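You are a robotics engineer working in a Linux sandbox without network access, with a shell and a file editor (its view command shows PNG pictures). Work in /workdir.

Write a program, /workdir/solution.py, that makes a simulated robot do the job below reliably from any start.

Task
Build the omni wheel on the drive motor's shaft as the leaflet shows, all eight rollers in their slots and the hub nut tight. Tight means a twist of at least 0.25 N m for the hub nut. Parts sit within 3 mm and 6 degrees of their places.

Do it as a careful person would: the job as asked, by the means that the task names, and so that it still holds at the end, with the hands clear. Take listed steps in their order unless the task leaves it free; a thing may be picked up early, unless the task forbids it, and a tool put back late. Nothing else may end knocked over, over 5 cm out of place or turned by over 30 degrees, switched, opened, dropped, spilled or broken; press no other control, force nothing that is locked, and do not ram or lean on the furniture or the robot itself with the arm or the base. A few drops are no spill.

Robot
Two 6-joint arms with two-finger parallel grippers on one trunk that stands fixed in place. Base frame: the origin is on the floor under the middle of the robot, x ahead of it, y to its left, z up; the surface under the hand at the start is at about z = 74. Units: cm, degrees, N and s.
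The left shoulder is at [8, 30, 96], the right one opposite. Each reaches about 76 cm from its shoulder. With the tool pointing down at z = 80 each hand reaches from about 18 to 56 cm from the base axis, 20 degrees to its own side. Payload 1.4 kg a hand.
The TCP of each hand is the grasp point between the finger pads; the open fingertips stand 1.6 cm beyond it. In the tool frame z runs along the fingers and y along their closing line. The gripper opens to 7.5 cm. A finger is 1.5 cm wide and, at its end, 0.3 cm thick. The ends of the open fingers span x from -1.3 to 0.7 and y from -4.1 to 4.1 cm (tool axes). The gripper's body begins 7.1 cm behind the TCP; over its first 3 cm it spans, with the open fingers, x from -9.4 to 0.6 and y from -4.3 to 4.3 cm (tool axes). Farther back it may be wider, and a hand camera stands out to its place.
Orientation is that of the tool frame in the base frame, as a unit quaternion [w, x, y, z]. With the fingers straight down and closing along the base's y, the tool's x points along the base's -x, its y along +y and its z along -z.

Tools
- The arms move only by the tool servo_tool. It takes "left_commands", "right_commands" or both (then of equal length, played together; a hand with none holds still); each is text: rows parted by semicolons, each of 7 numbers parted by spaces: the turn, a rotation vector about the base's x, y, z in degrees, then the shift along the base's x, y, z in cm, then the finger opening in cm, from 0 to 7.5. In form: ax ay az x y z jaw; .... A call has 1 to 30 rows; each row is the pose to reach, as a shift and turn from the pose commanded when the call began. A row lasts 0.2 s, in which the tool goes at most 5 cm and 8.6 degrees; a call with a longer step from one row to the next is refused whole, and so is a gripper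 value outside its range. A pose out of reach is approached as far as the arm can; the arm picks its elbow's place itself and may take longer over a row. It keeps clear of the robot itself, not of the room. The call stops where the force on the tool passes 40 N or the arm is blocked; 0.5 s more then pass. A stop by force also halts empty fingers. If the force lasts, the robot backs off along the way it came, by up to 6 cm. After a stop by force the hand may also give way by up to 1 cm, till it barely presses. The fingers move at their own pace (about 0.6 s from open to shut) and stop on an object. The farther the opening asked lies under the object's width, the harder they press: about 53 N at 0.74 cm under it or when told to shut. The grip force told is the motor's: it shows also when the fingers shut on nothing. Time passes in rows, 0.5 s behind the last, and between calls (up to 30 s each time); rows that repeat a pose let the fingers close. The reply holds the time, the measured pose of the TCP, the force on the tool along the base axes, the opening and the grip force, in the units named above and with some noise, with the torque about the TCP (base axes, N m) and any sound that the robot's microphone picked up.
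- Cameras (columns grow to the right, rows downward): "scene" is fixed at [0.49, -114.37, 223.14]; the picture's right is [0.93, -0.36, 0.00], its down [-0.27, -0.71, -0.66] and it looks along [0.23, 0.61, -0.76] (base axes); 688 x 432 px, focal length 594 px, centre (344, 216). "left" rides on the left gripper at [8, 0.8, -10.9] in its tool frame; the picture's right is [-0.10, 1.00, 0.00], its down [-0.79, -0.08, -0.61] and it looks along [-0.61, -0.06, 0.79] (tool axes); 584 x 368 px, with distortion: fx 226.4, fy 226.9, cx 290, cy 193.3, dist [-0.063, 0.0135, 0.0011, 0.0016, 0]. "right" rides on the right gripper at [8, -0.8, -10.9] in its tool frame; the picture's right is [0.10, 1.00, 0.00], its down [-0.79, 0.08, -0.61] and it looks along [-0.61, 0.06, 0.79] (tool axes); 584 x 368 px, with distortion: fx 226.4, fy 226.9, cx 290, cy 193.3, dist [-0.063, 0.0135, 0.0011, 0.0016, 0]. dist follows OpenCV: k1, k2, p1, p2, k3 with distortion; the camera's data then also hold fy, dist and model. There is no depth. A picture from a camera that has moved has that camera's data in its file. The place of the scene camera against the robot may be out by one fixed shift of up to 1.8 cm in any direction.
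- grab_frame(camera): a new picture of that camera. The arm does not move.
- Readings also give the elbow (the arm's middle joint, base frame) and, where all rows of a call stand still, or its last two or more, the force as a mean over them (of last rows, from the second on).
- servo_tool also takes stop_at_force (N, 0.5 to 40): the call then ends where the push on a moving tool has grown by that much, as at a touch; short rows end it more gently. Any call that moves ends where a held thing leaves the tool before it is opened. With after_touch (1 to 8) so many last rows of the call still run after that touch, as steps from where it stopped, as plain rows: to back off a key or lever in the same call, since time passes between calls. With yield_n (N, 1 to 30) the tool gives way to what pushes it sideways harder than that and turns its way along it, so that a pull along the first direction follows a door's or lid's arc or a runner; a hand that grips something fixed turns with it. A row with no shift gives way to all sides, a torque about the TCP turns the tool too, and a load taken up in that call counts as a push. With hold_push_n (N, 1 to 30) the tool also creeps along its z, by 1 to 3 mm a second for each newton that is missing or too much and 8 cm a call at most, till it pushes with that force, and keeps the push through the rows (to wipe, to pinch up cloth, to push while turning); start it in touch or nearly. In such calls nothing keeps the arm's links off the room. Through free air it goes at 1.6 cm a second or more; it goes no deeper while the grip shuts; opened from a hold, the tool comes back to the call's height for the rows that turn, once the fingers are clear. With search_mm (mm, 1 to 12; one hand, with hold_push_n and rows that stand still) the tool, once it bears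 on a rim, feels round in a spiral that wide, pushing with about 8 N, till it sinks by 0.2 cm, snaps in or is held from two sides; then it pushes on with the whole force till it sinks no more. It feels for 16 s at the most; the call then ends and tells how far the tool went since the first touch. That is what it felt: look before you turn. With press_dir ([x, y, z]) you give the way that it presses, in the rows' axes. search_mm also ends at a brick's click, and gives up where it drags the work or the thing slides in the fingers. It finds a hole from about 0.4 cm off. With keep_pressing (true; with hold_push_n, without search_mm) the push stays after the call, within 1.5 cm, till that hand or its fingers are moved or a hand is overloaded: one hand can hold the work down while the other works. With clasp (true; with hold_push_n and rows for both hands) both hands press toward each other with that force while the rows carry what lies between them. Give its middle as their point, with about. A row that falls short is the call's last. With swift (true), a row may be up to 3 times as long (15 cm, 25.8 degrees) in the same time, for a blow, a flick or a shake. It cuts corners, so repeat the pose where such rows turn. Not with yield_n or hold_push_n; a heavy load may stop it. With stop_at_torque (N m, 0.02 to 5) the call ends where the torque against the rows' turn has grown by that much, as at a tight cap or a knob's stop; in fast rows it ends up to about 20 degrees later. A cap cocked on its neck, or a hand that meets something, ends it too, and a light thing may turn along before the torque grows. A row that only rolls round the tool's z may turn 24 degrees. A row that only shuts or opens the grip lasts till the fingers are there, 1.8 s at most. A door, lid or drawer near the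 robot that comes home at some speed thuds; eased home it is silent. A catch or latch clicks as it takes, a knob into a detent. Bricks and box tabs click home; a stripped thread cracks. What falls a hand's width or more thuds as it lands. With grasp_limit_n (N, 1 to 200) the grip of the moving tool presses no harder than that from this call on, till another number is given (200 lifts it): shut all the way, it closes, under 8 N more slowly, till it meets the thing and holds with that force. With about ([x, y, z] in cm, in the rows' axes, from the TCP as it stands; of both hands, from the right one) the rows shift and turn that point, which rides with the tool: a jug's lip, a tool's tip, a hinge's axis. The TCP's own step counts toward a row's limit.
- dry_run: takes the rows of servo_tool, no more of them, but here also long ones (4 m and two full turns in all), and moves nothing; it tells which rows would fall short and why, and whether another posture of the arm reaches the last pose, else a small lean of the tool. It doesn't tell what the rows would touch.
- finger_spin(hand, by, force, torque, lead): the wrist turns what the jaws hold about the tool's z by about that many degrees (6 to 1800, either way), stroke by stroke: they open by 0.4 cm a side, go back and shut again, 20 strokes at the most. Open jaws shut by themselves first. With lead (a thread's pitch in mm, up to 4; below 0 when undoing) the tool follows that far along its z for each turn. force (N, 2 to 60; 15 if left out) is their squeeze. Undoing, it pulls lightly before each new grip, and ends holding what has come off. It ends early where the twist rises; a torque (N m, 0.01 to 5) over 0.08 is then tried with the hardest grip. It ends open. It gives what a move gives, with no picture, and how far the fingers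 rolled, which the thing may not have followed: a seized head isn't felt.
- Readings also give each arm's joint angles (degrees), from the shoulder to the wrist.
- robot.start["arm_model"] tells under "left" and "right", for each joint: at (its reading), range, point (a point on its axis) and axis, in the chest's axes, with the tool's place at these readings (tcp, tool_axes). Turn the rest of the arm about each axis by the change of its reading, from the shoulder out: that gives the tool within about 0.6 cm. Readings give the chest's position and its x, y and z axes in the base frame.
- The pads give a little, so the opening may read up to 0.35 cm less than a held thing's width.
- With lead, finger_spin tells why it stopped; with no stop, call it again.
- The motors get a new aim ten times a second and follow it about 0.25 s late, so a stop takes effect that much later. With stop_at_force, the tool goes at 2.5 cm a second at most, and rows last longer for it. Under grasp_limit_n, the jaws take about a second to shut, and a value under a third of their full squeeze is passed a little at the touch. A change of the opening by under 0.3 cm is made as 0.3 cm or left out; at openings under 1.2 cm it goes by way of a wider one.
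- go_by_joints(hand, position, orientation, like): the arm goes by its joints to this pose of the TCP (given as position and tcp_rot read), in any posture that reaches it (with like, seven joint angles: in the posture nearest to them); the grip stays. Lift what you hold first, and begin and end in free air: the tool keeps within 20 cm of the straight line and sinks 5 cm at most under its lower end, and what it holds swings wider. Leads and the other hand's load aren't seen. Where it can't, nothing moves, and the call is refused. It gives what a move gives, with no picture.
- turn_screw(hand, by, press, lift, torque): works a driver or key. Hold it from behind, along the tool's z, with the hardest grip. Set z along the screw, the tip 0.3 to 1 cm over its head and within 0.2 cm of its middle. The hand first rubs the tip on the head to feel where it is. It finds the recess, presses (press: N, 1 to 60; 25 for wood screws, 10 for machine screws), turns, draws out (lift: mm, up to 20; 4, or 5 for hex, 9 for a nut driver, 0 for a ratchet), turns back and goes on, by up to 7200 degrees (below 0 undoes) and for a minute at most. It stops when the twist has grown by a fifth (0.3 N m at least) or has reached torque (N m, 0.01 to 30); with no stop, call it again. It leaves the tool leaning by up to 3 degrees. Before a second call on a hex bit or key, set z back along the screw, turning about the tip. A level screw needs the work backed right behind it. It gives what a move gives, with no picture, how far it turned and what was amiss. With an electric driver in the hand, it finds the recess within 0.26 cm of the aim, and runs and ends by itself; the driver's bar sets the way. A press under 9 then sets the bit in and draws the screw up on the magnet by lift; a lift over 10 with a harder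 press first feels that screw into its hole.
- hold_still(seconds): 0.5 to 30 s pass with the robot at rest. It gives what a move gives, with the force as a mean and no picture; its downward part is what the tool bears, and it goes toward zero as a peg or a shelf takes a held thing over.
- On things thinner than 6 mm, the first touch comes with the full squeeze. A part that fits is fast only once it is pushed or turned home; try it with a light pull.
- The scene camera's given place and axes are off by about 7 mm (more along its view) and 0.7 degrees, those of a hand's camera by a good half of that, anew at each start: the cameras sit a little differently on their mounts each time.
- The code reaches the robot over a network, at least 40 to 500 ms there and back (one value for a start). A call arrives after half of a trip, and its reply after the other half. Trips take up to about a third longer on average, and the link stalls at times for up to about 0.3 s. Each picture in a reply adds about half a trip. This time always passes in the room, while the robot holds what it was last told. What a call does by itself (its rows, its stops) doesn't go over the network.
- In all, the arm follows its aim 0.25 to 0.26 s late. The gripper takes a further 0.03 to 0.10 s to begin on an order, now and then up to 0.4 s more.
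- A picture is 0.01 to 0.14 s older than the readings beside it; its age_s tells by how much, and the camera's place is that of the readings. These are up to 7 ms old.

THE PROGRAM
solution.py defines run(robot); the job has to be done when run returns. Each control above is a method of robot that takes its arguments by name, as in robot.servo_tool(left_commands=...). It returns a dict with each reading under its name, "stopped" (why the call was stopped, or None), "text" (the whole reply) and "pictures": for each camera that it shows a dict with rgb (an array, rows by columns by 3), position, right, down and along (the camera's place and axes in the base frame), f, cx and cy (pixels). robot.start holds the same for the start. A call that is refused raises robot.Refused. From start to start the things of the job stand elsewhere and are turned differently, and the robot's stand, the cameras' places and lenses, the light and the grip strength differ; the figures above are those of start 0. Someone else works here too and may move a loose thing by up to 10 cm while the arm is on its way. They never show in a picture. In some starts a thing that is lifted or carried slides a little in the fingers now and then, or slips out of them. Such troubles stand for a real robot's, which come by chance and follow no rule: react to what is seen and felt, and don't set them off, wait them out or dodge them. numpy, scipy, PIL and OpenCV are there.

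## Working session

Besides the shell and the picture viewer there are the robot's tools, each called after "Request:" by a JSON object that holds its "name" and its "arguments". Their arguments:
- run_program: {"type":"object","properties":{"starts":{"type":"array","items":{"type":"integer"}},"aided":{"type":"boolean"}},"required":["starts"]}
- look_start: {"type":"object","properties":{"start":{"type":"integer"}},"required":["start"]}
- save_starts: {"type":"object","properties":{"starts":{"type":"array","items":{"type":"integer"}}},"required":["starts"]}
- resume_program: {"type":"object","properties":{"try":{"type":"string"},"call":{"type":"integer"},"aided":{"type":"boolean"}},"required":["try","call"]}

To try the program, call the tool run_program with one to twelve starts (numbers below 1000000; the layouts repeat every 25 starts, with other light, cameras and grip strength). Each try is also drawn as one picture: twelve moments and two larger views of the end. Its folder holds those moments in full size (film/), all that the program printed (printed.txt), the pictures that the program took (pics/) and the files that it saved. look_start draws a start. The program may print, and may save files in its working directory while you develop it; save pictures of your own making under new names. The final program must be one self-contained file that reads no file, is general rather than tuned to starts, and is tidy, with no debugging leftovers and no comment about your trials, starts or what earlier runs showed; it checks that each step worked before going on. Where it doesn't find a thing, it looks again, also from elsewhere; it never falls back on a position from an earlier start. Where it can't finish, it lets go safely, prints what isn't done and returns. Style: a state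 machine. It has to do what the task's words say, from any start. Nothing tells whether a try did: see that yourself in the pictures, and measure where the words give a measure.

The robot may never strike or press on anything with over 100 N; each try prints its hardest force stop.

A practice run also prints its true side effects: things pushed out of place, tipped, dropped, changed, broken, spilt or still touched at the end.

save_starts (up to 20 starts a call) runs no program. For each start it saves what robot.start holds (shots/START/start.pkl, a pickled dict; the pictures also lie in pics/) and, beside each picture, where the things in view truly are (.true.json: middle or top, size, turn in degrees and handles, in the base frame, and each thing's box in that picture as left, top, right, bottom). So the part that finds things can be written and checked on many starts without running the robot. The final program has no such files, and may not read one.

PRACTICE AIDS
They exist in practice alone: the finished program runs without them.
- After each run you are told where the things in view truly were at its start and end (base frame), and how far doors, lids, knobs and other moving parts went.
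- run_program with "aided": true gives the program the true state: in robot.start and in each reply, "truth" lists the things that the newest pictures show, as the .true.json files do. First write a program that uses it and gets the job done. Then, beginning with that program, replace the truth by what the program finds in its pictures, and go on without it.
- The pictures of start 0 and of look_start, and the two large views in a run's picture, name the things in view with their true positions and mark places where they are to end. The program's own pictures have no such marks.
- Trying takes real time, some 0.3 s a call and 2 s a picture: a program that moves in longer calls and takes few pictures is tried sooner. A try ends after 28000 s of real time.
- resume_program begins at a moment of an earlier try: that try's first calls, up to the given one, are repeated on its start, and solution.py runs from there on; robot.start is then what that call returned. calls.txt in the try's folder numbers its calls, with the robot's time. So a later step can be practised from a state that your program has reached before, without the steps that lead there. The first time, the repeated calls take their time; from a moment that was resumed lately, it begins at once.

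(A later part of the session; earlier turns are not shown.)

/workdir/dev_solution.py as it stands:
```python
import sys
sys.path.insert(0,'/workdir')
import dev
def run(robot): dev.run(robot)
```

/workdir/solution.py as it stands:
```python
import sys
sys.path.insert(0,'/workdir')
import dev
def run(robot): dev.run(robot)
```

```bash
cd /workdir && cat src/e_bench.py; cat dev.py; cp dev_solution.py solution.py
```

```text
# ---------------------------------------------------------------- finding things

AREAS = {HALF: (25, 170), COVER: (25, 170), NUT: (9, 50), MOTOR: (60, 400), CRADLE: (60, 330), ROLLER: (2.5, 45)}
GOOD_FIT = 0.55
NEAREST_WALL = 57
SIDESTEPS = shift([1, -1, 0, 0], [0, 0, 1, -1])
ROLLER_SEATS = ['roller %d' % (k + 1) for k in range(8)]
SEATS = {'half': (HALF, np.eye(4)), **{seat: (ROLLER, slot) for seat, slot in zip(ROLLER_SEATS, SLOTS)},
         'cover': (COVER, shift(0, 0, HUB)), 'nut': (NUT, shift(0, 0, HUB + COVER_HEIGHT))}     # in order of assembly


def new_group(shape, pose=np.eye(4)):
    """A thing, and if it is a cradle also the rollers in it."""
    group = [Thing(shape, pose)]
    for seat in CRADLE_SEATS if shape is CRADLE else ():
        group.append(Thing(ROLLER, pose @ seat))
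        group[-1].cradle = group[0]
    return group


def is_real(fit, proof=0.42):
    """Whether a fit shows its thing. A roller's plain outline also fits shadows, so it takes more proof."""
    place = fit.pose[:3, 3]
    if fit.shape is not ROLLER or fit.quality <= GOOD_FIT:
        return fit.quality > GOOD_FIT
    if fit.seen < 13 or any(t.shape is ROLLER and t.is_near(place, 0.5) for t in fit.others):
        return False
    for cradle in fit.others:
        if cradle.shape is CRADLE and cradle.is_near(place, 2):     # dark on dark, it shows by what it hides
            rest = [t for t in fit.others if t is not cradle]
            full, empty = (Fit(fit.view, group, rest, cradle.pose, spread(0.01, 0.001), (2, 2))
                           for group in ([cradle, Thing(ROLLER, fit.pose)], [cradle]))
            return full.evidence - empty.evidence > 0.2 * fit.seen
    return fit.quality > 0.65 and fit.evidence > proof * fit.seen


def best_pitch(view, roller, known, pose):
    """The fit of a roller that lies at about this pose, level or propped up at either end."""
    poses = level(pose, pose[2, 3]) @ rot(1, np.array([0, 28, -28, 55, -55.0]))
    fits = [Fit(view, [roller], known, pose, spread([6, 6, 10], 0.8), (10, 7, 5, 3, 2, 2)) for pose in poses]
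    return max(fits, key=lambda fit: fit.evidence + 1.5 * (fit is fits[0]))


def sightings(view, group, known, sigma):
    """Fits of a group that stands on the table to the patches of its colour."""
    shape, found = group[0].shape, []
    period = {HALF: 45, COVER: 45, NUT: 1}.get(shape, shape.period)     # of its rough outline
    for spot in view.blobs(shape.colours[0], *AREAS[shape], known):
        reach = (7 if shape is MOTOR else 3) * view.focal[0] / norm(spot - view.eye)
        turns = range(0, period, 9 if period < 90 else 15)
        score, pose = view.match(shape, shift(*spot[:2], TABLE), turns, int(np.clip(reach, 6, 70)))
        if score > 0.2:
            score, pose = view.match(shape, pose, [-5, -2, 0, 2, 5], 8)
        if score > 0.3:
            others = {HALF: [45.0], COVER: [45.0], NUT: [10.0, 20.0], CRADLE: [180.0] * (len(group) < 5)}
            poses = pose @ rot(2, np.array([0.0] + others.get(shape, [])))
            fit = best_fit(view, group, known, poses, sigma, 1, ranges=(8, 5, 3, 2))
            fit.score, fit.relative = score + fit.quality, inv(view.pose) @ fit.pose
            if fit.quality > GOOD_FIT and fit.score > 1.25:
                found.append(fit)
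    return found


def stray_sightings(view, part, known):
    """Fits of a part that may have fallen onto something to the patches of its colour."""
    shape, found = part.shape, []
    for spot in view.blobs(shape.colours[0], AREAS[shape][0] / 2, AREAS[shape][1] * 2, known):
        places = []
        for rise in (0, 1.5, COLLAR, COLLAR + 2):
            place = view.eye + (spot - view.eye) * (view.eye[2] - part.table_height - rise) / (view.eye[2] - spot[2])
            if rise == 0 or any(t.is_near(place - 2 * UP, 2.5) for t in known):
                places.append(place)
        turns = rot(2, np.arange(0, shape.period, min(shape.period / 6, 30.0)))
        poses = [shift(*place) @ turn for place in places for turn in turns]
        fit = best_fit(view, [part], known, poses, spread([8, 8, 20], 1.0), 1, ranges=(12, 8, 6, 4, 3, 2, 2))
        if shape is ROLLER and fit.quality > 0.45:
            fit = best_pitch(view, part, known, fit.pose)
        if fit.quality > 0.65 and fit.seen > 10 and is_real(fit):
            found.append(fit)
    return found


def clusters(fits, shape, count):
    """Groups the sightings of a shape by place; gives the best groups, each with its best sighting first."""
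    groups = []
    for fit in sorted((f for f in fits if f.shape is shape), key=lambda f: -f.score * min(f.seen, 150)):
        fit.pose = fit.view.pose @ fit.relative
        near = [g for g in groups if norm(g[0].pose[:2, 3] - fit.pose[:2, 3]) < min(9, 2 * shape.radius)]
        if near:
            near[0].append(fit)
        else:
            groups.append([fit])
    return sorted(groups, key=lambda g: -sum(f.score * min(f.seen, 150) for f in g))[:count]


def calibrate(arms, groups):
    """Finds the arms' errors that make all sightings of each thing agree on one level pose; gives these poses."""
    fits = [f for group in groups for f in group]
    owner = np.array([k for k, group in enumerate(groups) for _ in group])
    readings = np.array([f.view.q for f in fits])
    in_tool = np.array([f.view.arm.mount @ f.relative for f in fits])
    period = np.array([45.0 if f.shape in (HALF, COVER) else f.shape.period for f in fits])
    weights = np.array([np.linalg.cholesky(inv(4 * inv(f.information + 0.01 * np.eye(6)) + spread(0.3, 0.07))).T
                        for f in fits])
    usual = np.tile([1.5, 2, 2, 3, 3, 3, 1.5, 1.5, 1.5, 0.08, 0.08, 0.25], 2)

    def misses(x):
        seen = in_tool.copy()
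        for arm, error in zip(arms, x[:24].reshape(2, 12)):
            own = [f.view.arm is arm for f in fits]
            seen[own] = arm.true_pose(readings[own], error) @ in_tool[own]
        px, py, turn = x[24:].reshape(-1, 3)[owner].T
        miss = gap(seen, shift(px, py, TABLE) @ rot(2, heading(seen) - wrap(heading(seen) - turn, period)))
        miss = np.einsum('nij,nj->ni', weights, miss)
        return np.r_[(miss / (1 + (miss ** 2).sum(1, keepdims=True) / 12) ** 0.25).ravel(), x[:24] / usual]

    places = [(*g[0].pose[:2, 3], heading(g[0].pose)) for g in groups]
    x = least_squares(misses, np.r_[arms[0].error, arms[1].error, np.ravel(places)], max_nfev=25).x
    for arm, error in zip(arms, x[:24].reshape(2, 12)):
        arm.error = error
    return [shift(px, py, TABLE) @ rot(2, turn) for px, py, turn in x[24:].reshape(-1, 3)]


def left_edge(views):
    """How far to the left the table top is seen to reach."""
    for y in range(NEAREST_WALL, 100):
        rows = [(view, view.project(np.linspace([28, y, TABLE], [66, y, TABLE], 20))) for view in views]
        hues = np.concatenate([view.sample(view.hues, pixels)[view.open_at(pixels)] for view, pixels in rows])
        if (hues == WOOD).sum() <= 0.35 * len(hues):
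            break
    return y


class Bench:
    """What is known of the things. Each look corrects it for the arm that took the picture."""

    COUNTS = {MOTOR: 1, HALF: 1, COVER: 1, CRADLE: 2, NUT: 1}

    def __init__(self):
        self.motor, self.cradles, self.loose, self.mounted = None, [], [], {}
        self.missing = []       # groups of things, each at its last known place
        self.wall = NEAREST_WALL

    def things(self, *but):
        known = [self.motor, *self.cradles, *self.loose, *self.mounted.values()]
        return [t for t in known if t and t.grip is None and t not in but]

    def obstacles(self, *but):
        return [Thing(STAND, np.eye(4)), Thing(WALL, shift(0, self.wall)), *self.things(*but)]

    def add(self, group):
        self.cradles += [t for t in group if t.shape is CRADLE]
        self.loose += [t for t in group if t.shape is not CRADLE]

    def lose(self, group):
        self.cradles = [t for t in self.cradles if t not in group]
        self.loose = [t for t in self.loose if t not in group]
        self.mounted = {seat: t for seat, t in self.mounted.items() if t not in group}
        self.missing.append(group)

    def contents(self, cradle):
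        return [cradle, *(t for t in self.loose if t.cradle is cradle)]

    def group(self, part):
        """The cradle and all in it if the part lies in one, else the part alone."""
        return self.contents(part.cradle) if part.cradle else [part]

    def seat_pose(self, seat):
        base = self.mounted['half'].pose if 'half' in self.mounted else self.motor.pose @ shift(0, 0, COLLAR)
        return base @ SEATS[seat][1]

    def offset(self, seat, pose):
        """Where a pose is from a seat, along the base axes."""
        return pose[:3, 3] - self.seat_pose(seat)[:3, 3]

    def next_seats(self):
        """The empty seats of the leaflet's next step."""
        empty = [seat for seat in SEATS if seat not in self.mounted]
        return [seat for seat in empty if SEATS[seat][0] is SEATS[empty[0]][0]]

    def next_parts(self):
        """The parts at hand for the next step; what lies on the wheel goes first."""
        parts = [part for seat in self.next_seats()[:1] for part in self.loose if part.shape is SEATS[seat][0]]
        return [part for part in parts if part.place[2] > TABLE + 5] or parts

    def free_spots(self, radius):
        """Places on the table well away from all things, those that both arms reach best first."""
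        spots = np.array(sorted(product(range(28, 53, 4), range(-40, 41, 4), [TABLE + 0.3]),
                                key=lambda spot: np.hypot(spot[0] - 36, spot[1])))
        need = radius + 4
        free = norm(spots - self.motor.place) > need + HALF.radius
        for thing in self.things():
            free &= thing.distance(spots, need) >= need
        return spots[free, :2]

    def map_out(self, arms, views, fits):
        """Calibrates the arms by the sightings and lists where the things are."""
        groups = [group for shape, count in self.COUNTS.items() for group in clusters(fits, shape, count)]
        if not groups or groups[0][0].shape is not MOTOR:
            raise Setback('the motor is not to be seen')
        found = [new_group(group[0].shape, pose) for group, pose in zip(groups, calibrate(arms, groups))]
        for view in views:
            view.arm.place_view(view)
        self.wall = left_edge(views)
        self.motor, self.cradles, self.loose, self.missing = found[0][0], [], [], []
        for group in found[1:]:
            self.add(group)
        for shape, count in self.COUNTS.items():
            for _ in range(count - sum(group[0].shape is shape for group in found)):
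                self.lose(new_group(shape, self.motor.pose))

    def see_held(self, view):
        """Notes how the held part lies in the fingers, where it can slide and pivot."""
        arm, part = view.arm, view.arm.held
        slides = product((0, -0.7, 0.7), (0, -0.7, 0.7), (0.0, -18.0, 18.0))
        poses = [arm.pose @ shift(x, 0, z + 1) @ rot(1, pivot) @ shift(0, 0, -1) @ part.grip for x, z, pivot in slides]
        sigma = spread([1, 4, 8 if part.shape is NUT else 1.5], [0.25, 0.05, 0.25], arm.pose)
        others, options = view.fingers + self.things(), dict(ranges=(10, 6, 4, 3, 2, 2), hidden=view.hand)
        fit = best_fit(view, [part], others, poses[:1], sigma, 1, **options)
        if fit.seen > 14 and fit.quality < 0.6:
            slid = best_fit(view, [part], others, poses[1:], sigma, 1, **options)
            fit = slid if slid.quality > 0.6 and slid.evidence > fit.evidence + 4 else fit
        if fit.seen > 14 and fit.quality > 0.45:
            part.pose, part.grip = fit.pose, inv(arm.pose) @ fit.pose
            arm.place_view(view)

    def see_wheel(self, view):
        """Corrects where the motor and all on it are; tells whether they were seen."""
        wheel = [part for seat, part in self.mounted.items() if seat != 'nut'] or [self.motor]
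        prior = level(wheel[0].pose, TABLE + COLLAR * bool(self.mounted))
        poses = [prior, *SIDESTEPS @ prior]
        fit = best_fit(view, wheel, self.things(*wheel), poses, spread([0.5, 0.5, 2], [0.6, 0.6, 0.25]), GOOD_FIT)
        if fit.quality > 0.45:
            fit.adopt([self.motor, *self.mounted.values()])
        return fit.quality > 0.45

    def see_beneath(self, view, part):
        """Corrects where the wheel or the cradle is that a stray part lies on."""
        if part.place[2] > TABLE + 5:
            self.see_wheel(view)
        for cradle in self.cradles:
            if part.shape is ROLLER and cradle.is_near(part.place, 2):
                self.see_loose(view, self.contents(cradle) + [part])

    def see_loose(self, view, group):
        """Corrects where a loose part or a cradle lies; tells whether it was seen."""
        first = group[0]
        self.see_beneath(view, first)
        if first.place[2] < first.table_height + 0.7 and tilt(first.pose) < 4:
            prior, sigma = level(first.pose, first.table_height), spread([0.5, 0.5, 6], [0.6, 0.6, 0.2])
        else:
            prior, sigma = first.pose, spread(5, 0.4)
        turns = rot(2, np.array([10.0, -10, 10, -10]) * (first.shape is NUT))
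        poses = [prior, view.match(first.shape, prior, [0], 25)[1], *SIDESTEPS @ prior @ turns]
        fit = best_fit(view, group, self.things(*group), poses, sigma, 0.8)
        seen = is_real(fit, 0.2)
        if seen:
            fit.adopt(group)
        return seen

    def see_stray(self, view, group):
        """Tells whether a close look bears out a sighting, and corrects how the thing lies."""
        first = group[0]
        if first.shape is ROLLER:
            self.see_beneath(view, first)
            poses = [first.pose, *SIDESTEPS @ first.pose]
            fit = max((best_pitch(view, first, self.things(), pose) for pose in poses), key=lambda fit: fit.evidence)
            seen = is_real(fit)
            first.pose = unrolled(fit.pose) if seen else first.pose
            return seen
        seen = self.see_loose(view, group)
        if seen and first.shape is not CRADLE:
            self.see_side(view, first)
        return seen

    def see_side(self, view, part):
        """Tells by a found part's inner edges which side of it is up."""
        shape = part.shape
        rim = shape.middles[norm(shape.middles[:, :2]).argmax(), 2]
        poses = [part.pose, part.pose @ shift(0, 0, 2 * rim) @ OVER][::-1 if part.overturned else 1]
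        turns = rot(2, np.array([0, shape.period / 2]))
        up, over = (best_fit(view, [part], self.things(part), pose @ turns, spread(3, 0.5), 1) for pose in poses)
        (over if over.evidence > 0.9 * up.evidence else up).adopt([part])

    def see_alone(self, view, part):
        """The fit by itself of a part that should lie in a seat or a cradle."""
        turn, move = ([0.5, 4, 4], [0.08, 0.3, 0.3]) if part.shape is ROLLER else ([1, 1, 6], [0.1, 0.1, 0.3])
        poses = part.pose @ shift(0, 0, [0, 0.5]) @ rot(2, np.array([0, 15.0 * (part.shape is NUT)]))
        sigma = spread(turn, move, part.pose)
        return best_fit(view, [part], self.things(part), poses, sigma, 0.8, ranges=(8, 5, 3, 2, 2))

    def cradle_sightings(self, view, roller):
        """Fits of a roller that may have fallen back onto a cradle, across it or along."""
        fits, poses = [], list(shift(0, np.linspace(-6.9, 6.9, 13), 2.25))
        poses += [shift(0, y, 1.9 + abs(pitch) / 60) @ rot(2, 90.0) @ rot(1, pitch)
                  for y, pitch in product(np.linspace(-7.5, 7.5, 11), (0.0, 30.0, -30.0))]
        for cradle in self.cradles:
            if view.open_at(view.project(cradle.place)) and self.see_loose(view, self.contents(cradle)):
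                fits += [Fit(view, [roller], self.things(), pose, spread(6, 0.4), (6, 4, 3, 2, 2))
                         for pose in cradle.pose @ poses]
        return [fit for fit in fits if is_real(fit)]

    def spot(self, view, group):
        """Fits that may be the missing group, the likeliest first."""
        first = group[0]
        if first.shape is ROLLER:
            fits = self.cradle_sightings(view, first)
        else:
            fits = sightings(view, group, self.things(), spread([1, 1, 5], [1, 1, 0.3]))
        if not fits and first.shape is not CRADLE:
            fits = stray_sightings(view, first, self.things())
        return sorted(fits, key=lambda fit: -fit.evidence)
"""logging wrapper around omni.py"""
import sys,os,pickle,time,traceback,json
sys.path.insert(0,'/workdir')
from dbg import *
LOG=open('dev.txt','w'); CALLS=[]; STATE={'n':0,'t':0,'truth':None,'last':{}}; STATS=Counter()
def log(*a): print(*a,file=LOG,flush=True)
def f2(v): return '['+' '.join('%.2f'%x for x in np.ravel(v))+']'
class Rec:
    def __init__(s,r): s.r=r; s.start=r.start; s.Refused=r.Refused; CALLS.append(('start',None,r.start))
    def __getattr__(s,name):
        def call(**kw):
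            try: out=getattr(s.r,name)(**kw)
            except s.Refused as e: log('** REFUSED',STATE['n'],e); raise
            STATE['n']+=1; STATE['t']=out.get('time',STATE['t'])
            if name!='grab_frame': STATE['last']=out
            CALLS.append((name,kw,{k:v for k,v in out.items()}))
            if out.get('stopped'): log('    !! stopped',STATE['n'],out['stopped'])
            for line in out.get('text','').split('\n'):
                if 'sound' in line.lower() or 'heard' in line.lower(): log('    !!',STATE['n'],line)
            if name=='grab_frame': STATE['truth']=out.get('truth')
            return out
        return call
B=[None]; VIEW=[None,[]]
def flush():
    v,fits=VIEW
    if v is not None: cv2.imwrite('v%04d.jpg'%v.n,draw(v,fits)[:600,:,::-1],[cv2.IMWRITE_JPEG_QUALITY,80])
    VIEW[:]=[None,[]]
def wrapm(cls,name,after,before=None):
    f=getattr(cls,name,None)
    if f is None: return
    def g(self,*a,**k):
        if before: before(self,*a,**k)
        r=f(self,*a,**k); after(self,r,*a,**k); return r
    g.__name__=name; setattr(cls,name,g)
def where(arm):
    b=B[0]; L=STATE['last']; s='f%s w%.2f tw%.2f'%(L.get(arm.name+'_wrist_force'),arm.width,arm.twist)
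    if arm.held and b.job and b.job.seat:
        S=b.bench.seat_pose(b.job.seat); g=gap(arm.held.pose,S@b.job.turn_to)
        if norm(g[3:])<8: s='off%s rot%s '%(f2(g[3:]@S[:3,:3]),f2(g[:3]@S[:3,:3]))+s
    return s
NAMES={ROLLER:'roller',HALF:'slotted wheel half',COVER:'wheel cover',NUT:'hub nut',CRADLE:'roller cradle'}
def snapped(arm,v):
    flush(); v.n=STATE['n']; VIEW[0]=v
    T=STATE['truth']; b=B[0]; bench=b.bench
    part,seat=(b.job.part,b.job.seat) if b.job else (bench.mounted.get('nut'),'nut')
    if T and part:
        T=T['things'] if isinstance(T,dict) else T
        H=[t for t in T if t['name']=='slotted wheel half']
        P=sorted([t for t in T if t['name']==NAMES[part.shape]],key=lambda t:norm(t['centre']-part.place))
        if P:
            s='   truth %s yaw %s tilt %s'%(P[0]['centre'],P[0]['yaw'],P[0]['tilt'])
            if H and 'half' in bench.mounted and seat:
                h=heading(bench.mounted['half'].pose)
                S=shift(*H[0]['centre'])@shift(0,0,-1.4)@rot(2,h+wrap(H[0]['yaw']-h,90))@SEATS[seat][1]
                o=carry(inv(S),P[0]['centre'])-[0,0,{ROLLER:0,COVER:.88,NUT:.88,HALF:1.4}[part.shape]]
                if norm(o)<8: s+=' off'+f2(o)
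            log(s)
DEPTH=[0]
def logfit(f,view,group,extra=''):
    if view is VIEW[0] and f.quality>.2: VIEW[1].append(f)
    if B[0].bench.motor and STATE.get('state')!='survey': log('   fit',view.n,group[0].shape.name,'q%.2f n%.0f e%.0f b%.2f'%(f.quality,f.seen,f.evidence,f.bias),f2(gap(f.pose,group[0].pose)),extra)
_bf=omni.best_fit
def bf(view,group,*a,**k):
    DEPTH[0]=0; f=_bf(view,group,*a,**k); logfit(f,view,group,'x%d'%DEPTH[0] if DEPTH[0]>1 else ''); return f
omni.best_fit=bf
def counted(*a,**k): DEPTH[0]+=1
wrapm(Fit,'__init__',counted)
wrapm(Arm,'snap',snapped)
for m in('dip','glide','trim','bear','relax','shut','let_go','sweep'): wrapm(Arm,m,lambda a,r,*x,m=m,**k:STATE.get('state')!='survey' and log('  ',m,STATE['n'],where(a)))
def chosen(b,r):
    j=b.job
    if j: log(' job',j.arm.name,j.part.shape.name,f2(j.part.place),'->',j.seat,'cost %.1f lean %.0f'%(j.cost,180-tilt(j.grip)),'roll %.0f'%tilt(j.turn_from))
wrapm(Builder,'choose',chosen)
def seen(b,r):
    log('   => seen',where(b.arm)) if b.arm.held else None
wrapm(Bench,'see_wheel',lambda s,r,v:seen(B[0],r))
def tally(name):
    def f(b,r,*a): STATS[b.job.part.shape.name.split()[-1],name,bool(r)]+=1; log('  ',name.upper(),r)
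    return f
wrapm(Builder,'enter',tally('enter')); wrapm(Builder,'press_home',tally('press'))
wrapm(Builder,'is_seated',lambda b,r,seat,fit:log('   seated',seat,r,f2(b.bench.offset(seat,fit.pose)@b.bench.seat_pose(seat)[:3,:3])))
wrapm(Builder,'survey',lambda b,r:[log(' ',t.shape.name,f2(t.place),'%.1f'%heading(t.pose)) for t in b.bench.things() if t.shape is not ROLLER]+[log(' err',f2(a.error),f2((a.mount-a.given_mount)[:3,3])) for a in b.arms])
def snapshot(b,name):
    for a in b.arms+[b]: a.robot=None
    names={id(v):k for k,v in vars(omni).items() if isinstance(v,Shape)}; names.update({id(h):('H',s.name) for s,h in HANDLING.items()}); names.update({id(h):('O',s.name) for s,h in OVERTURNED.items()})
    class P(pickle.Pickler):
        def persistent_id(s,o): return names.get(id(o))
    try: P(open('s%04d_%s.pkl'%(STATE['n'],name),'wb')).dump(vars(b))
    finally:
        for a in b.arms+[b]: a.robot=STATE['robot']
def restore(path,robot):
    class U(pickle.Unpickler):
        def persistent_load(s,k): return [h for sh,h in (HANDLING if k[0]=='H' else OVERTURNED).items() if sh.name==k[1]][0] if isinstance(k,tuple) else getattr(omni,k)
    b=Builder(robot) if robot else Builder.__new__(Builder); b.searched=False; vars(b).update(U(open(path,'rb')).load())
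    for a in b.arms+[b]: a.robot=robot
    return b
for m in('survey','choose','fetch','carry','seat','release','recover','search','reach_nut','stroke','firm_up','inspect','finish','put_down','tip_over','rake'):
    def before(b,*a,m=m):
        STATE['state']=m; log('%s @%d t=%.0f'%(m.upper(),STATE['n'],STATE['t']))
        if m in('choose','carry','seat','recover','firm_up'): snapshot(b,m)
    wrapm(Builder,m,lambda *a:None,before)
_si=Setback.__init__
SEEN=[]
def si(s,*a):
    _si(s,*a); log('** SETBACK',STATE['n'],*a); print('@%d'%STATE['n'],end=' '); SEEN.append(a)
    if SEEN[-4:]==[a]*4 and 'slipped' not in a[0]: raise RuntimeError('repeats')
Setback.__init__=si
def run(robot,resume=None,body=None):
    r=STATE['robot']=Rec(robot); t=time.time()
    try:
        if resume:
            base=os.path.basename(resume); STATE['n']=int(base[1:5]); b=B[0]=restore(resume,None)
            for a in b.arms+[b]: a.robot=r
            if body: body(b)
            else: b.run(getattr(b,base[6:-4]))
        else:
            b=B[0]=Builder(r); b.run()
    except Exception: log(traceback.format_exc()); print(traceback.format_exc()[-600:])
    flush(); pickle.dump(CALLS,open('calls.pkl','wb'))
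    s=' '.join('%s:%d/%d/%d'%(n,STATS[n,'enter',True]+STATS[n,'enter',False],STATS[n,'enter',True],STATS[n,'press',True]) for n in('half','roller','cover','nut'))
    log('STATS',s); print(s,'real %.0f s'%(time.time()-t))
    log('friction',[f2(a.friction) for a in b.arms],'sag',[f2(a.sag) for a in b.arms])
def drops(want,seed=0):
    """opens the fingers during carries; want(part name, drops so far of that part, rng) tells whether"""
    orig=Arm.play; done=Counter(); rng=np.random.default_rng(seed)
    def play(arm,aims,rest=0,**o):
        if STATE.get('state')=='carry' and arm.held and len(aims)>4 and B[0].job is not STATE.get('job'):
            STATE['job']=B[0].job; part=arm.held
            if want(part.shape.name,done[id(part)],rng):
                done[id(part)]+=1; k=int(rng.integers(2,min(len(aims),20))); robot=arm.robot
                class R:
                    def servo_tool(s,**kw):
                        key=arm.name+'_commands'; rows=kw[key].split(';')
                        for j in range(len(rows)-6,len(rows)-4): rows[j]=rows[j].rsplit(' ',1)[0]+' %.2f'%min(arm.held_width+1.2,7.5)
                        log('** DROP',part.shape.name,f2(arm.true_pose(aims[k-2])[:3,3])); return robot.servo_tool(**{key:';'.join(rows)})
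                arm.robot=R(); B[0].setbacks-=1
                try: return orig(arm,aims[:k+1],4)
                finally: arm.robot=robot
        return orig(arm,aims,rest,**o)
    Arm.play=play
def resume(robot,*options):
    """options: (run, call); the one whose time fits is taken"""
    import re,glob
    def t(run,n): return [float(m[2]) for m in re.finditer(r'@(\d+) t=(\d+)',open('/workdir/runs/%s/dev.txt'%run).read()) if int(m[1])==n][0]
    r,n=min(options,key=lambda o:abs(t(*o)-robot.start['time']))
    run(robot,sorted(glob.glob('/workdir/runs/%s/s%04d_*.pkl'%(r,n)))[0])
```

Request:
{"name": "run_program", "arguments": {"starts": [140,141,142,143,144,147,148,149,150,151,152,153], "aided": false}}

```text
start 140: the program ran to its end; ended at 1333 s after 568 calls; force stops 0; side effects: none; picture: runs/055_start140/film.png
truly, at the start (base frame, cm): slotted wheel half middle [53.2, 21.6, 75.4], turned -14.0 degrees; wheel cover middle [37.2, -5.3, 74.9], turned 101.0 degrees; roller middle [43.0, 39.1, 76.1], turned -65.0 degrees; roller middle [47.1, 41.1, 76.1], turned -65.0 degrees; roller middle [51.3, 43.0, 76.1], turned -65.0 degrees; roller middle [55.5, 44.9, 76.1], turned -65.0 degrees; roller middle [49.0, -36.5, 76.1], turned -61.0 degrees; roller middle [53.0, -34.2, 76.1], turned -61.0 degrees; roller middle [57.0, -32.0, 76.1], turned -61.0 degrees; roller middle [61.0, -29.7, 76.1], turned -61.0 degrees; hub nut middle [38.8, -39.2, 74.9], turned 4.0 degrees; roller cradle middle [49.3, 42.0, 75.1], turned -65.0 degrees; roller cradle middle [55.0, -33.1, 75.1], turned -61.0 degrees
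truly, at the end (base frame, cm): slotted wheel half middle [54.5, 5.0, 83.2], turned 90.0 degrees; wheel cover middle [54.5, 5.0, 83.9], turned 180.0 degrees; roller middle [58.7, 9.3, 82.6], turned -45.0 degrees; roller middle [60.5, 5.0, 82.6], turned -90.0 degrees; roller middle [50.3, 9.2, 82.6], turned -135.0 degrees; roller middle [54.5, 11.0, 82.6], turned -180.0 degrees; roller middle [58.7, 0.7, 82.6], turned 45.0 degrees; roller middle [54.4, -1.0, 82.6], turned 0.0 degrees; roller middle [50.2, 0.7, 82.6], turned 135.0 degrees; roller middle [48.5, 5.0, 82.6], turned 90.0 degrees; hub nut middle [54.5, 5.0, 85.7], turned -24.0 degrees; roller cradle middle [49.1, 42.0, 75.1], turned -65.0 degrees; roller cradle middle [54.9, -33.1, 75.1], turned -60.0 degrees
@54 Setback: the left arm cannot reach there
The wheel is built and its nut is tight.
half:1/1/1 roller:8/8/8 cover:2/1/1 nut:1/1/1 real 896 s

start 141: the program ran to its end; ended at 1283 s after 500 calls; force stops 0; side effects: none; picture: runs/055_start141/film.png
truly, at the start (base frame, cm): slotted wheel half middle [55.7, -5.2, 75.4], turned -121.0 degrees; wheel cover middle [32.0, 3.7, 74.9], turned -141.0 degrees; roller middle [51.0, 37.4, 76.1], turned -96.0 degrees; roller middle [55.6, 36.9, 76.1], turned -96.0 degrees; roller middle [60.2, 36.4, 76.1], turned -96.0 degrees; roller middle [64.8, 35.9, 76.1], turned -96.0 degrees; roller middle [32.7, -27.7, 76.1], turned -61.0 degrees; roller middle [36.7, -25.4, 76.1], turned -61.0 degrees; roller middle [40.7, -23.2, 76.1], turned -61.0 degrees; roller middle [44.7, -20.9, 76.1], turned -61.0 degrees; hub nut middle [64.5, 19.3, 74.9], turned -103.0 degrees; roller cradle middle [38.8, -24.3, 75.1], turned -61.0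 degrees; parts board middle [44.7, -71.0, 74.8], turned -90.0 degrees
truly, at the end (base frame, cm): slotted wheel half middle [49.5, 15.0, 83.2], turned -90.0 degrees; wheel cover middle [49.5, 15.0, 83.9], turned 90.0 degrees; roller middle [55.5, 15.0, 82.6], turned 91.0 degrees; roller middle [53.8, 10.8, 82.6], turned -134.0 degrees; roller middle [45.3, 19.2, 82.6], turned -135.0 degrees; roller middle [53.7, 19.2, 82.6], turned 136.0 degrees; roller middle [49.5, 21.0, 82.6], turned 0.0 degrees; roller middle [45.2, 10.7, 82.6], turned 135.0 degrees; roller middle [43.5, 14.9, 82.6], turned 90.0 degrees; roller middle [49.5, 9.0, 82.6], turned 0.0 degrees; hub nut middle [49.5, 15.0, 85.7], turned -68.0 degrees; roller cradle middle [38.6, -24.2, 75.1], turned -62.0 degrees; roller cradle middle [57.8, 36.7, 75.1], turned -96.0 degrees
The wheel is built and its nut is tight.
half:1/1/1 roller:10/8/8 cover:1/1/1 nut:1/1/1 real 917 s

start 142: the program ran to its end; ended at 1171 s after 546 calls; force stops 0; side effects: none; picture: runs/055_start142/film.png
truly, at the start (base frame, cm): slotted wheel half middle [37.5, 19.6, 75.4], turned 115.0 degrees; wheel cover middle [57.7, -8.2, 74.9], turned 97.0 degrees; roller middle [38.2, 36.1, 76.1], turned -59.0 degrees; roller middle [42.1, 38.4, 76.1], turned -59.0 degrees; roller middle [46.1, 40.8, 76.1], turned -59.0 degrees; roller middle [50.0, 43.1, 76.1], turned -59.0 degrees; roller middle [44.6, -27.0, 76.1], turned -70.0 degrees; roller middle [49.0, -25.4, 76.1], turned -70.0 degrees; roller middle [53.3, -23.9, 76.1], turned -70.0 degrees; roller middle [57.6, -22.3, 76.1], turned -70.0 degrees; hub nut middle [66.6, -43.1, 74.9], turned -38.0 degrees; roller cradle middle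 [44.1, 39.6, 75.1], turned -59.0 degrees; roller cradle middle [51.2, -24.6, 75.1], turned -70.0 degrees
truly, at the end (base frame, cm): slotted wheel half middle [49.5, 5.0, 83.2], turned 89.0 degrees; wheel cover middle [49.5, 5.0, 83.9], turned 89.0 degrees; roller middle [53.8, 9.1, 82.6], turned -46.0 degrees; roller middle [55.5, 4.9, 82.6], turned -91.0 degrees; roller middle [45.4, 9.4, 82.6], turned 44.0 degrees; roller middle [49.6, 11.0, 82.6], turned -1.0 degrees; roller middle [49.3, -1.0, 82.6], turned -1.0 degrees; roller middle [53.7, 0.7, 82.6], turned 44.0 degrees; roller middle [45.2, 0.8, 82.6], turned -46.0 degrees; roller middle [43.5, 5.1, 82.6], turned 89.0 degrees; hub nut middle [49.5, 5.0, 85.7], turned -70.0 degrees; roller cradle middle [44.0, 39.5, 75.1], turned -59.0 degrees; roller cradle middle [51.1, -24.6, 75.1], turned -70.0 degrees
The wheel is built and its nut is tight.
half:3/1/1 roller:9/8/8 cover:1/1/1 nut:5/1/1 real 898 s

start 143: the program ran to its end; ended at 1340 s after 560 calls; force stops 0; side effects: none; picture: runs/055_start143/film.png
truly, at the start (base frame, cm): slotted wheel half middle [62.1, 23.4, 75.4], turned -82.0 degrees; wheel cover middle [56.9, -13.0, 74.9], turned 174.0 degrees; roller middle [47.2, 39.6, 76.1], turned -99.0 degrees; roller middle [51.7, 39.0, 76.1], turned -99.0 degrees; roller middle [56.3, 38.3, 76.1], turned -99.0 degrees; roller middle [60.8, 37.6, 76.1], turned -99.0 degrees; roller middle [49.1, -28.8, 76.1], turned -125.0 degrees; roller middle [52.9, -31.4, 76.1], turned -125.0 degrees; roller middle [56.7, -34.1, 76.1], turned -125.0 degrees; roller middle [60.4, -36.7, 76.1], turned -125.0 degrees; hub nut middle [38.2, -13.5, 74.9], turned 74.0 degrees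; roller cradle middle [54.8, -32.8, 75.1], turned -125.0 degrees; roller cradle middle [54.0, 38.6, 75.1], turned -99.0 degrees
truly, at the end (base frame, cm): slotted wheel half middle [49.5, 5.0, 83.2], turned -90.0 degrees; wheel cover middle [49.5, 5.0, 83.9], turned -179.0 degrees; roller middle [55.6, 5.0, 82.6], turned 90.0 degrees; roller middle [45.3, 9.2, 82.6], turned -134.0 degrees; roller middle [49.5, 11.0, 82.6], turned -180.0 degrees; roller middle [53.7, 9.3, 82.6], turned 135.0 degrees; roller middle [49.6, -1.0, 82.6], turned -180.0 degrees; roller middle [45.3, 0.8, 82.6], turned 135.0 degrees; roller middle [43.5, 4.9, 82.6], turned -90.0 degrees; roller middle [53.8, 0.7, 82.6], turned -135.0 degrees; hub nut middle [49.5, 5.0, 85.7], turned 137.0 degrees; roller cradle middle [54.6, -32.6, 75.1], turned -125.0 degrees; roller cradle middle [53.7, 38.7, 75.1], turned -99.0 degrees
@51 Setback: the slotted half slipped out of the fingers
@358 Setback: the cover is not where it was
The wheel is built and its nut is tight.
half:1/1/1 roller:8/8/8 cover:1/1/1 nut:1/1/1 real 886 s

start 144: the program ran to its end; ended at 1242 s after 524 calls; force stops 0; side effects: none; picture: runs/055_start144/film.png
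truly, at the start (base frame, cm): slotted wheel half middle [47.8, 22.1, 75.4], turned 65.0 degrees; wheel cover middle [39.8, -10.0, 74.9], turned -24.0 degrees; roller middle [52.4, 40.6, 76.1], turned -98.0 degrees; roller middle [57.0, 40.0, 76.1], turned -98.0 degrees; roller middle [61.5, 39.4, 76.1], turned -98.0 degrees; roller middle [66.1, 38.7, 76.1], turned -98.0 degrees; roller middle [47.0, -27.2, 76.1], turned -119.0 degrees; roller middle [51.0, -29.4, 76.1], turned -119.0 degrees; roller middle [55.1, -31.6, 76.1], turned -119.0 degrees; roller middle [59.1, -33.8, 76.1], turned -119.0 degrees; hub nut middle [53.5, -15.9, 74.9], turned -69.0 degrees; roller cradle middle [53.1, -30.5, 75.1], turned -119.0 degrees
truly, at the end (base frame, cm): slotted wheel half middle [49.5, 5.0, 83.2], turned 0.0 degrees; wheel cover middle [49.5, 5.0, 83.9], turned 0.0 degrees; roller middle [45.3, 9.2, 82.6], turned -135.0 degrees; roller middle [49.6, 11.0, 82.6], turned 180.0 degrees; roller middle [55.5, 4.9, 82.6], turned 90.0 degrees; roller middle [53.8, 9.2, 82.6], turned 135.0 degrees; roller middle [53.7, 0.7, 82.6], turned -135.0 degrees; roller middle [49.5, -1.0, 82.6], turned 180.0 degrees; roller middle [45.3, 0.7, 82.6], turned -45.0 degrees; roller middle [43.5, 5.0, 82.6], turned -90.0 degrees; hub nut middle [49.5, 5.0, 85.7], turned -100.0 degrees; roller cradle middle [52.8, -30.4, 75.1], turned -119.0 degrees; roller cradle middle [59.2, 39.7, 75.1], turned -98.0 degrees
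The wheel is built and its nut is tight.
half:1/1/1 roller:11/8/8 cover:1/1/1 nut:1/1/1 real 872 s

start 147: the program ran to its end; ended at 1394 s after 623 calls; force stops 0; side effects: none; picture: runs/055_start147/film.png
truly, at the start (base frame, cm): slotted wheel half middle [54.4, 17.5, 75.4], turned -147.0 degrees; wheel cover middle [52.1, -17.9, 74.9], turned -115.0 degrees; roller middle [40.2, 33.8, 76.1], turned -66.0 degrees; roller middle [44.4, 35.7, 76.1], turned -66.0 degrees; roller middle [48.6, 37.6, 76.1], turned -66.0 degrees; roller middle [52.8, 39.5, 76.1], turned -66.0 degrees; roller middle [52.6, -35.4, 76.1], turned -114.0 degrees; roller middle [56.8, -37.3, 76.1], turned -114.0 degrees; roller middle [61.0, -39.2, 76.1], turned -114.0 degrees; roller middle [65.2, -41.1, 76.1], turned -114.0 degrees; hub nut middle [34.3, -30.2, 74.9], turned -56.0 degrees; roller cradle middle [46.6, 36.7, 75.1], turned -66.0 degrees; roller cradle middle [58.9, -38.2, 75.1], turned -114.0 degrees
truly, at the end (base frame, cm): slotted wheel half middle [54.5, 0.0, 83.2], turned 179.0 degrees; wheel cover middle [54.5, -0.1, 83.9], turned 179.0 degrees; roller middle [58.8, 4.1, 82.6], turned -46.0 degrees; roller middle [48.5, 0.2, 82.6], turned -91.0 degrees; roller middle [54.7, 5.9, 82.6], turned -1.0 degrees; roller middle [50.3, 4.3, 82.6], turned -137.0 degrees; roller middle [50.2, -4.2, 82.6], turned 134.0 degrees; roller middle [54.4, -6.0, 82.6], turned 179.0 degrees; roller middle [58.6, -4.3, 82.6], turned -136.0 degrees; roller middle [60.5, -0.1, 82.6], turned -91.0 degrees; hub nut middle [54.5, 0.0, 85.7], turned -133.0 degrees; roller cradle middle [46.5, 36.7, 75.1], turned -66.0 degrees; roller cradle middle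 [58.5, -38.1, 75.1], turned -114.0 degrees
@73 Setback: the cradle has moved
@267 Setback: the left arm cannot reach there
@354 Setback: the roller is not where it was
The wheel is built and its nut is tight.
half:1/1/1 roller:10/9/8 cover:1/1/1 nut:1/1/1 real 932 s

start 148: the program ran to its end; ended at 1335 s after 610 calls; force stops 0; side effects: none; picture: runs/055_start148/film.png
truly, at the start (base frame, cm): slotted wheel half middle [51.6, 17.4, 75.4], turned 71.0 degrees; wheel cover middle [56.7, -19.1, 74.9], turned 145.0 degrees; roller middle [42.9, 36.7, 76.1], turned -85.0 degrees; roller middle [47.4, 37.1, 76.1], turned -85.0 degrees; roller middle [52.0, 37.5, 76.1], turned -85.0 degrees; roller middle [56.6, 37.8, 76.1], turned -85.0 degrees; roller middle [40.9, -35.5, 76.1], turned -85.0 degrees; roller middle [45.5, -35.1, 76.1], turned -85.0 degrees; roller middle [50.1, -34.7, 76.1], turned -85.0 degrees; roller middle [54.7, -34.3, 76.1], turned -85.0 degrees; hub nut middle [62.8, -37.1, 74.9], turned -80.0 degrees; roller cradle middle [47.9, -34.9, 75.1], turned -85.0 degrees; roller cradle middle [49.8, 37.3, 75.1], turned -85.0 degrees
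truly, at the end (base frame, cm): slotted wheel half middle [54.5, 0.0, 83.2], turned 0.0 degrees; wheel cover middle [54.5, -0.1, 83.9], turned 90.0 degrees; roller middle [48.5, 0.0, 82.6], turned 90.0 degrees; roller middle [54.5, 6.0, 82.6], turned -180.0 degrees; roller middle [58.7, 4.3, 82.6], turned 135.0 degrees; roller middle [50.3, -4.3, 82.6], turned 135.0 degrees; roller middle [50.3, 4.2, 82.6], turned 45.0 degrees; roller middle [54.5, -6.0, 82.6], turned -180.0 degrees; roller middle [58.8, -4.2, 82.6], turned 45.0 degrees; roller middle [60.5, 0.0, 82.6], turned -89.0 degrees; hub nut middle [54.5, 0.0, 85.7], turned -102.0 degrees; roller cradle middle [47.6, -34.9, 75.1], turned -85.0 degrees; roller cradle middle [49.5, 37.3, 75.1], turned -85.0 degrees
@199 Setback: the roller is not in its cradle
@211 Setback: the roller is not where it was
@223 Setback: the roller is not where it was
The wheel is built and its nut is tight.
half:1/1/1 roller:9/8/8 cover:1/1/1 nut:3/1/1 real 976 s

start 149: the program ran to its end; ended at 1244 s after 485 calls; force stops 0; side effects: none; picture: runs/055_start149/film.png
truly, at the start (base frame, cm): slotted wheel half middle [59.2, 13.9, 75.4], turned -139.0 degrees; wheel cover middle [57.1, -16.6, 74.9], turned 137.0 degrees; roller middle [36.7, 35.3, 76.1], turned -115.0 degrees; roller middle [40.9, 33.3, 76.1], turned -115.0 degrees; roller middle [45.1, 31.4, 76.1], turned -115.0 degrees; roller middle [49.2, 29.4, 76.1], turned -115.0 degrees; roller middle [40.4, -35.1, 76.1], turned -119.0 degrees; roller middle [44.4, -37.4, 76.1], turned -119.0 degrees; roller middle [48.4, -39.6, 76.1], turned -119.0 degrees; roller middle [52.5, -41.8, 76.1], turned -119.0 degrees; hub nut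 middle [34.3, -12.8, 74.9], turned 132.0 degrees; roller cradle middle [46.5, -38.5, 75.1], turned -119.0 degrees; roller cradle middle [43.0, 32.3, 75.1], turned -115.0 degrees
truly, at the end (base frame, cm): slotted wheel half middle [49.5, -5.0, 83.2], turned -91.0 degrees; wheel cover middle [49.5, -5.0, 83.9], turned 89.0 degrees; roller middle [49.7, 1.0, 82.6], turned 179.0 degrees; roller middle [53.9, -0.9, 82.6], turned 133.0 degrees; roller middle [45.4, -0.7, 82.6], turned -136.0 degrees; roller middle [43.5, -4.8, 82.6], turned 90.0 degrees; roller middle [45.2, -9.2, 82.6], turned 134.0 degrees; roller middle [49.4, -11.0, 82.6], turned 178.0 degrees; roller middle [53.6, -9.4, 82.6], turned -136.0 degrees; roller middle [55.5, -5.1, 82.6], turned -91.0 degrees; hub nut middle [49.5, -5.0, 85.7], turned 79.0 degrees; roller cradle middle [42.9, 32.4, 75.1], turned -116.0 degrees; roller cradle middle [46.5, -38.5, 75.1], turned -119.0 degrees
The wheel is built and its nut is tight.
half:1/1/1 roller:8/8/8 cover:1/1/1 nut:1/1/1 real 892 s

start 150: the program ran to its end; ended at 1230 s after 504 calls; force stops 0; side effects: none; picture: runs/055_start150/film.png
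truly, at the start (base frame, cm): slotted wheel half middle [33.3, 2.2, 75.4], turned 32.0 degrees; wheel cover middle [40.1, -18.3, 74.9], turned 173.0 degrees; roller middle [53.7, 25.2, 76.1], turned -68.0 degrees; roller middle [58.0, 27.0, 76.1], turned -68.0 degrees; roller middle [62.2, 28.7, 76.1], turned -68.0 degrees; roller middle [66.5, 30.5, 76.1], turned -68.0 degrees; roller middle [41.7, -32.3, 76.1], turned -110.0 degrees; roller middle [46.0, -33.9, 76.1], turned -110.0 degrees; roller middle [50.4, -35.5, 76.1], turned -110.0 degrees; roller middle [54.7, -37.1, 76.1], turned -110.0 degrees; hub nut middle [56.4, -16.0, 74.9], turned 150.0 degrees; roller cradle middle [48.2, -34.8, 75.1], turned -110.0 degrees
truly, at the end (base frame, cm): slotted wheel half middle [49.5, -5.0, 83.2], turned -1.0 degrees; wheel cover middle [49.5, -5.0, 83.9], turned 89.0 degrees; roller middle [43.5, -4.9, 82.6], turned -92.0 degrees; roller middle [45.4, -0.6, 82.6], turned -136.0 degrees; roller middle [49.6, 1.0, 82.6], turned -1.0 degrees; roller middle [53.8, -0.8, 82.6], turned -46.0 degrees; roller middle [53.7, -9.3, 82.6], turned -135.0 degrees; roller middle [49.5, -11.0, 82.6], turned 179.0 degrees; roller middle [55.5, -5.1, 82.6], turned -91.0 degrees; roller middle [45.2, -9.2, 82.6], turned 134.0 degrees; hub nut middle [49.5, -5.0, 85.7], turned 20.0 degrees; roller cradle middle [47.9, -34.6, 75.1], turned -110.0 degrees; roller cradle middle [60.0, 27.9, 75.1], turned -67.0 degrees
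The wheel is built and its nut is tight.
half:1/1/1 roller:9/8/8 cover:1/1/1 nut:1/1/1 real 877 s

start 151: the program ran to its end; ended at 1146 s after 512 calls; force stops 0; side effects: none; picture: runs/055_start151/film.png
truly, at the start (base frame, cm): slotted wheel half middle [39.2, 33.7, 75.4], turned -34.0 degrees; wheel cover middle [48.4, -1.4, 74.9], turned 17.0 degrees; roller middle [37.0, 51.1, 76.1], turned -86.0 degrees; roller middle [41.6, 51.4, 76.1], turned -86.0 degrees; roller middle [46.1, 51.7, 76.1], turned -86.0 degrees; roller middle [50.7, 52.0, 76.1], turned -86.0 degrees; roller middle [46.0, -22.1, 76.1], turned -78.0 degrees; roller middle [50.5, -21.2, 76.1], turned -78.0 degrees; roller middle [55.1, -20.2, 76.1], turned -78.0 degrees; roller middle [59.6, -19.3, 76.1], turned -78.0 degrees; hub nut middle [51.2, -34.4, 74.9], turned 37.0 degrees; roller cradle middle [52.9, -20.7, 75.1], turned -78.0 degrees; roller cradle middle [43.9, 51.6, 75.1], turned -86.0 degrees; parts board middle [39.7, -71.0, 74.8], turned -90.0 degrees; tape measure middle [83.0, -32.0, 77.3], turned -65.0 degrees
truly, at the end (base frame, cm): slotted wheel half middle [44.5, 15.0, 83.2], turned -90.0 degrees; wheel cover middle [44.5, 15.0, 83.9], turned 0.0 degrees; roller middle [40.4, 19.3, 82.6], turned -135.0 degrees; roller middle [44.5, 21.0, 82.6], turned 179.0 degrees; roller middle [48.8, 19.2, 82.6], turned 135.0 degrees; roller middle [50.6, 14.9, 82.6], turned 90.0 degrees; roller middle [48.8, 10.8, 82.6], turned -135.0 degrees; roller middle [44.5, 9.0, 82.6], turned 180.0 degrees; roller middle [38.5, 15.0, 82.6], turned -90.0 degrees; roller middle [40.3, 10.8, 82.6], turned 135.0 degrees; hub nut middle [44.5,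 15.0, 85.7], turned 22.0 degrees; roller cradle middle [52.5, -20.7, 75.1], turned -78.0 degrees; roller cradle middle [43.8, 51.6, 75.1], turned -86.0 degrees
The wheel is built and its nut is tight.
half:1/1/1 roller:8/8/8 cover:1/1/1 nut:3/1/1 real 854 s

start 152: the program ran to its end; ended at 1195 s after 471 calls; force stops 0; side effects: none; picture: runs/055_start152/film.png
truly, at the start (base frame, cm): slotted wheel half middle [46.2, 30.2, 75.4], turned 165.0 degrees; wheel cover middle [25.6, 6.0, 74.9], turned 90.0 degrees; roller middle [31.3, 50.6, 76.1], turned -101.0 degrees; roller middle [35.8, 49.6, 76.1], turned -101.0 degrees; roller middle [40.3, 48.7, 76.1], turned -101.0 degrees; roller middle [44.8, 47.8, 76.1], turned -101.0 degrees; roller middle [50.3, -15.2, 76.1], turned -84.0 degrees; roller middle [54.8, -14.7, 76.1], turned -84.0 degrees; roller middle [59.4, -14.3, 76.1], turned -84.0 degrees; roller middle [64.0, -13.8, 76.1], turned -84.0 degrees; hub nut middle [37.6, 6.4, 74.9], turned -97.0 degrees; roller cradle middle [57.2, -14.5, 75.1], turned -84.0 degrees; roller cradle middle [38.1, 49.2, 75.1], turned -101.0 degrees; link middle [34.0, -71.0, 75.9], turned -90.0 degrees; parts board middle [39.7, -71.0, 74.8], turned -90.0 degrees; tape measure middle [83.0, -32.0, 77.3], turned -65.0 degrees
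truly, at the end (base frame, cm): slotted wheel half middle [44.5, 15.0, 83.2], turned 90.0 degrees; wheel cover middle [44.5, 15.0, 83.9], turned -179.0 degrees; roller middle [40.3, 19.2, 82.6], turned -134.0 degrees; roller middle [44.5, 21.0, 82.6], turned -179.0 degrees; roller middle [48.7, 19.2, 82.6], turned 136.0 degrees; roller middle [50.5, 15.0, 82.6], turned 91.0 degrees; roller middle [38.6, 14.9, 82.6], turned -90.0 degrees; roller middle [40.3, 10.7, 82.6], turned 136.0 degrees; roller middle [48.8, 10.8, 82.6], turned -134.0 degrees; roller middle [44.6, 9.0, 82.6], turned -179.0 degrees; hub nut middle [44.5, 15.0, 85.7], turned -9.0 degrees; roller cradle middle [38.0, 49.2, 75.1], turned -102.0 degrees; roller cradle middle [56.9, -14.5, 75.1], turned -84.0 degrees
The wheel is built and its nut is tight.
half:1/1/1 roller:9/8/8 cover:1/1/1 nut:1/1/1 real 851 s

start 153: the program ran to its end; ended at 1098 s after 524 calls; force stops 0; side effects: none; picture: runs/055_start153/film.png
truly, at the start (base frame, cm): slotted wheel half middle [59.5, 25.5, 75.4], turned -84.0 degrees; wheel cover middle [55.4, -4.0, 74.9], turned -160.0 degrees; roller middle [48.5, 45.0, 76.1], turned -89.0 degrees; roller middle [53.1, 45.0, 76.1], turned -89.0 degrees; roller middle [57.7, 45.1, 76.1], turned -89.0 degrees; roller middle [62.3, 45.2, 76.1], turned -89.0 degrees; roller middle [39.1, -20.3, 76.1], turned -89.0 degrees; roller middle [43.7, -20.2, 76.1], turned -89.0 degrees; roller middle [48.3, -20.1, 76.1], turned -89.0 degrees; roller middle [52.9, -20.0, 76.1], turned -89.0 degrees; hub nut middle [35.7, 0.3, 74.9], turned -150.0 degrees; roller cradle middle [46.0, -20.1, 75.1], turned -89.0 degrees; roller cradle middle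 [55.5, 45.1, 75.1], turned -89.0 degrees
truly, at the end (base frame, cm): slotted wheel half middle [49.5, 10.0, 83.2], turned -90.0 degrees; wheel cover middle [49.5, 10.0, 83.9], turned 180.0 degrees; roller middle [45.3, 14.3, 82.6], turned -135.0 degrees; roller middle [49.6, 16.0, 82.6], turned 180.0 degrees; roller middle [53.8, 14.2, 82.6], turned 135.0 degrees; roller middle [55.5, 10.0, 82.6], turned 90.0 degrees; roller middle [53.8, 5.8, 82.6], turned -135.0 degrees; roller middle [45.2, 5.8, 82.6], turned 135.0 degrees; roller middle [49.4, 4.0, 82.6], turned 180.0 degrees; roller middle [43.5, 10.0, 82.6], turned -91.0 degrees; hub nut middle [49.5, 10.0, 85.7], turned 169.0 degrees; roller cradle middle [45.9, -20.1, 75.1], turned -89.0 degrees; roller cradle middle [55.3, 45.1, 75.1], turned -89.0 degrees
The wheel is built and its nut is tight.
half:1/1/1 roller:12/8/8 cover:1/1/1 nut:2/1/1 real 847 s
```

```bash
cd /workdir && awk '/@18[0-9] /{p=1} /@25[0-9] /{p=0} p' runs/055_start148/dev.txt | cut -c1-170 | head -120
```

```text
(no output)
```

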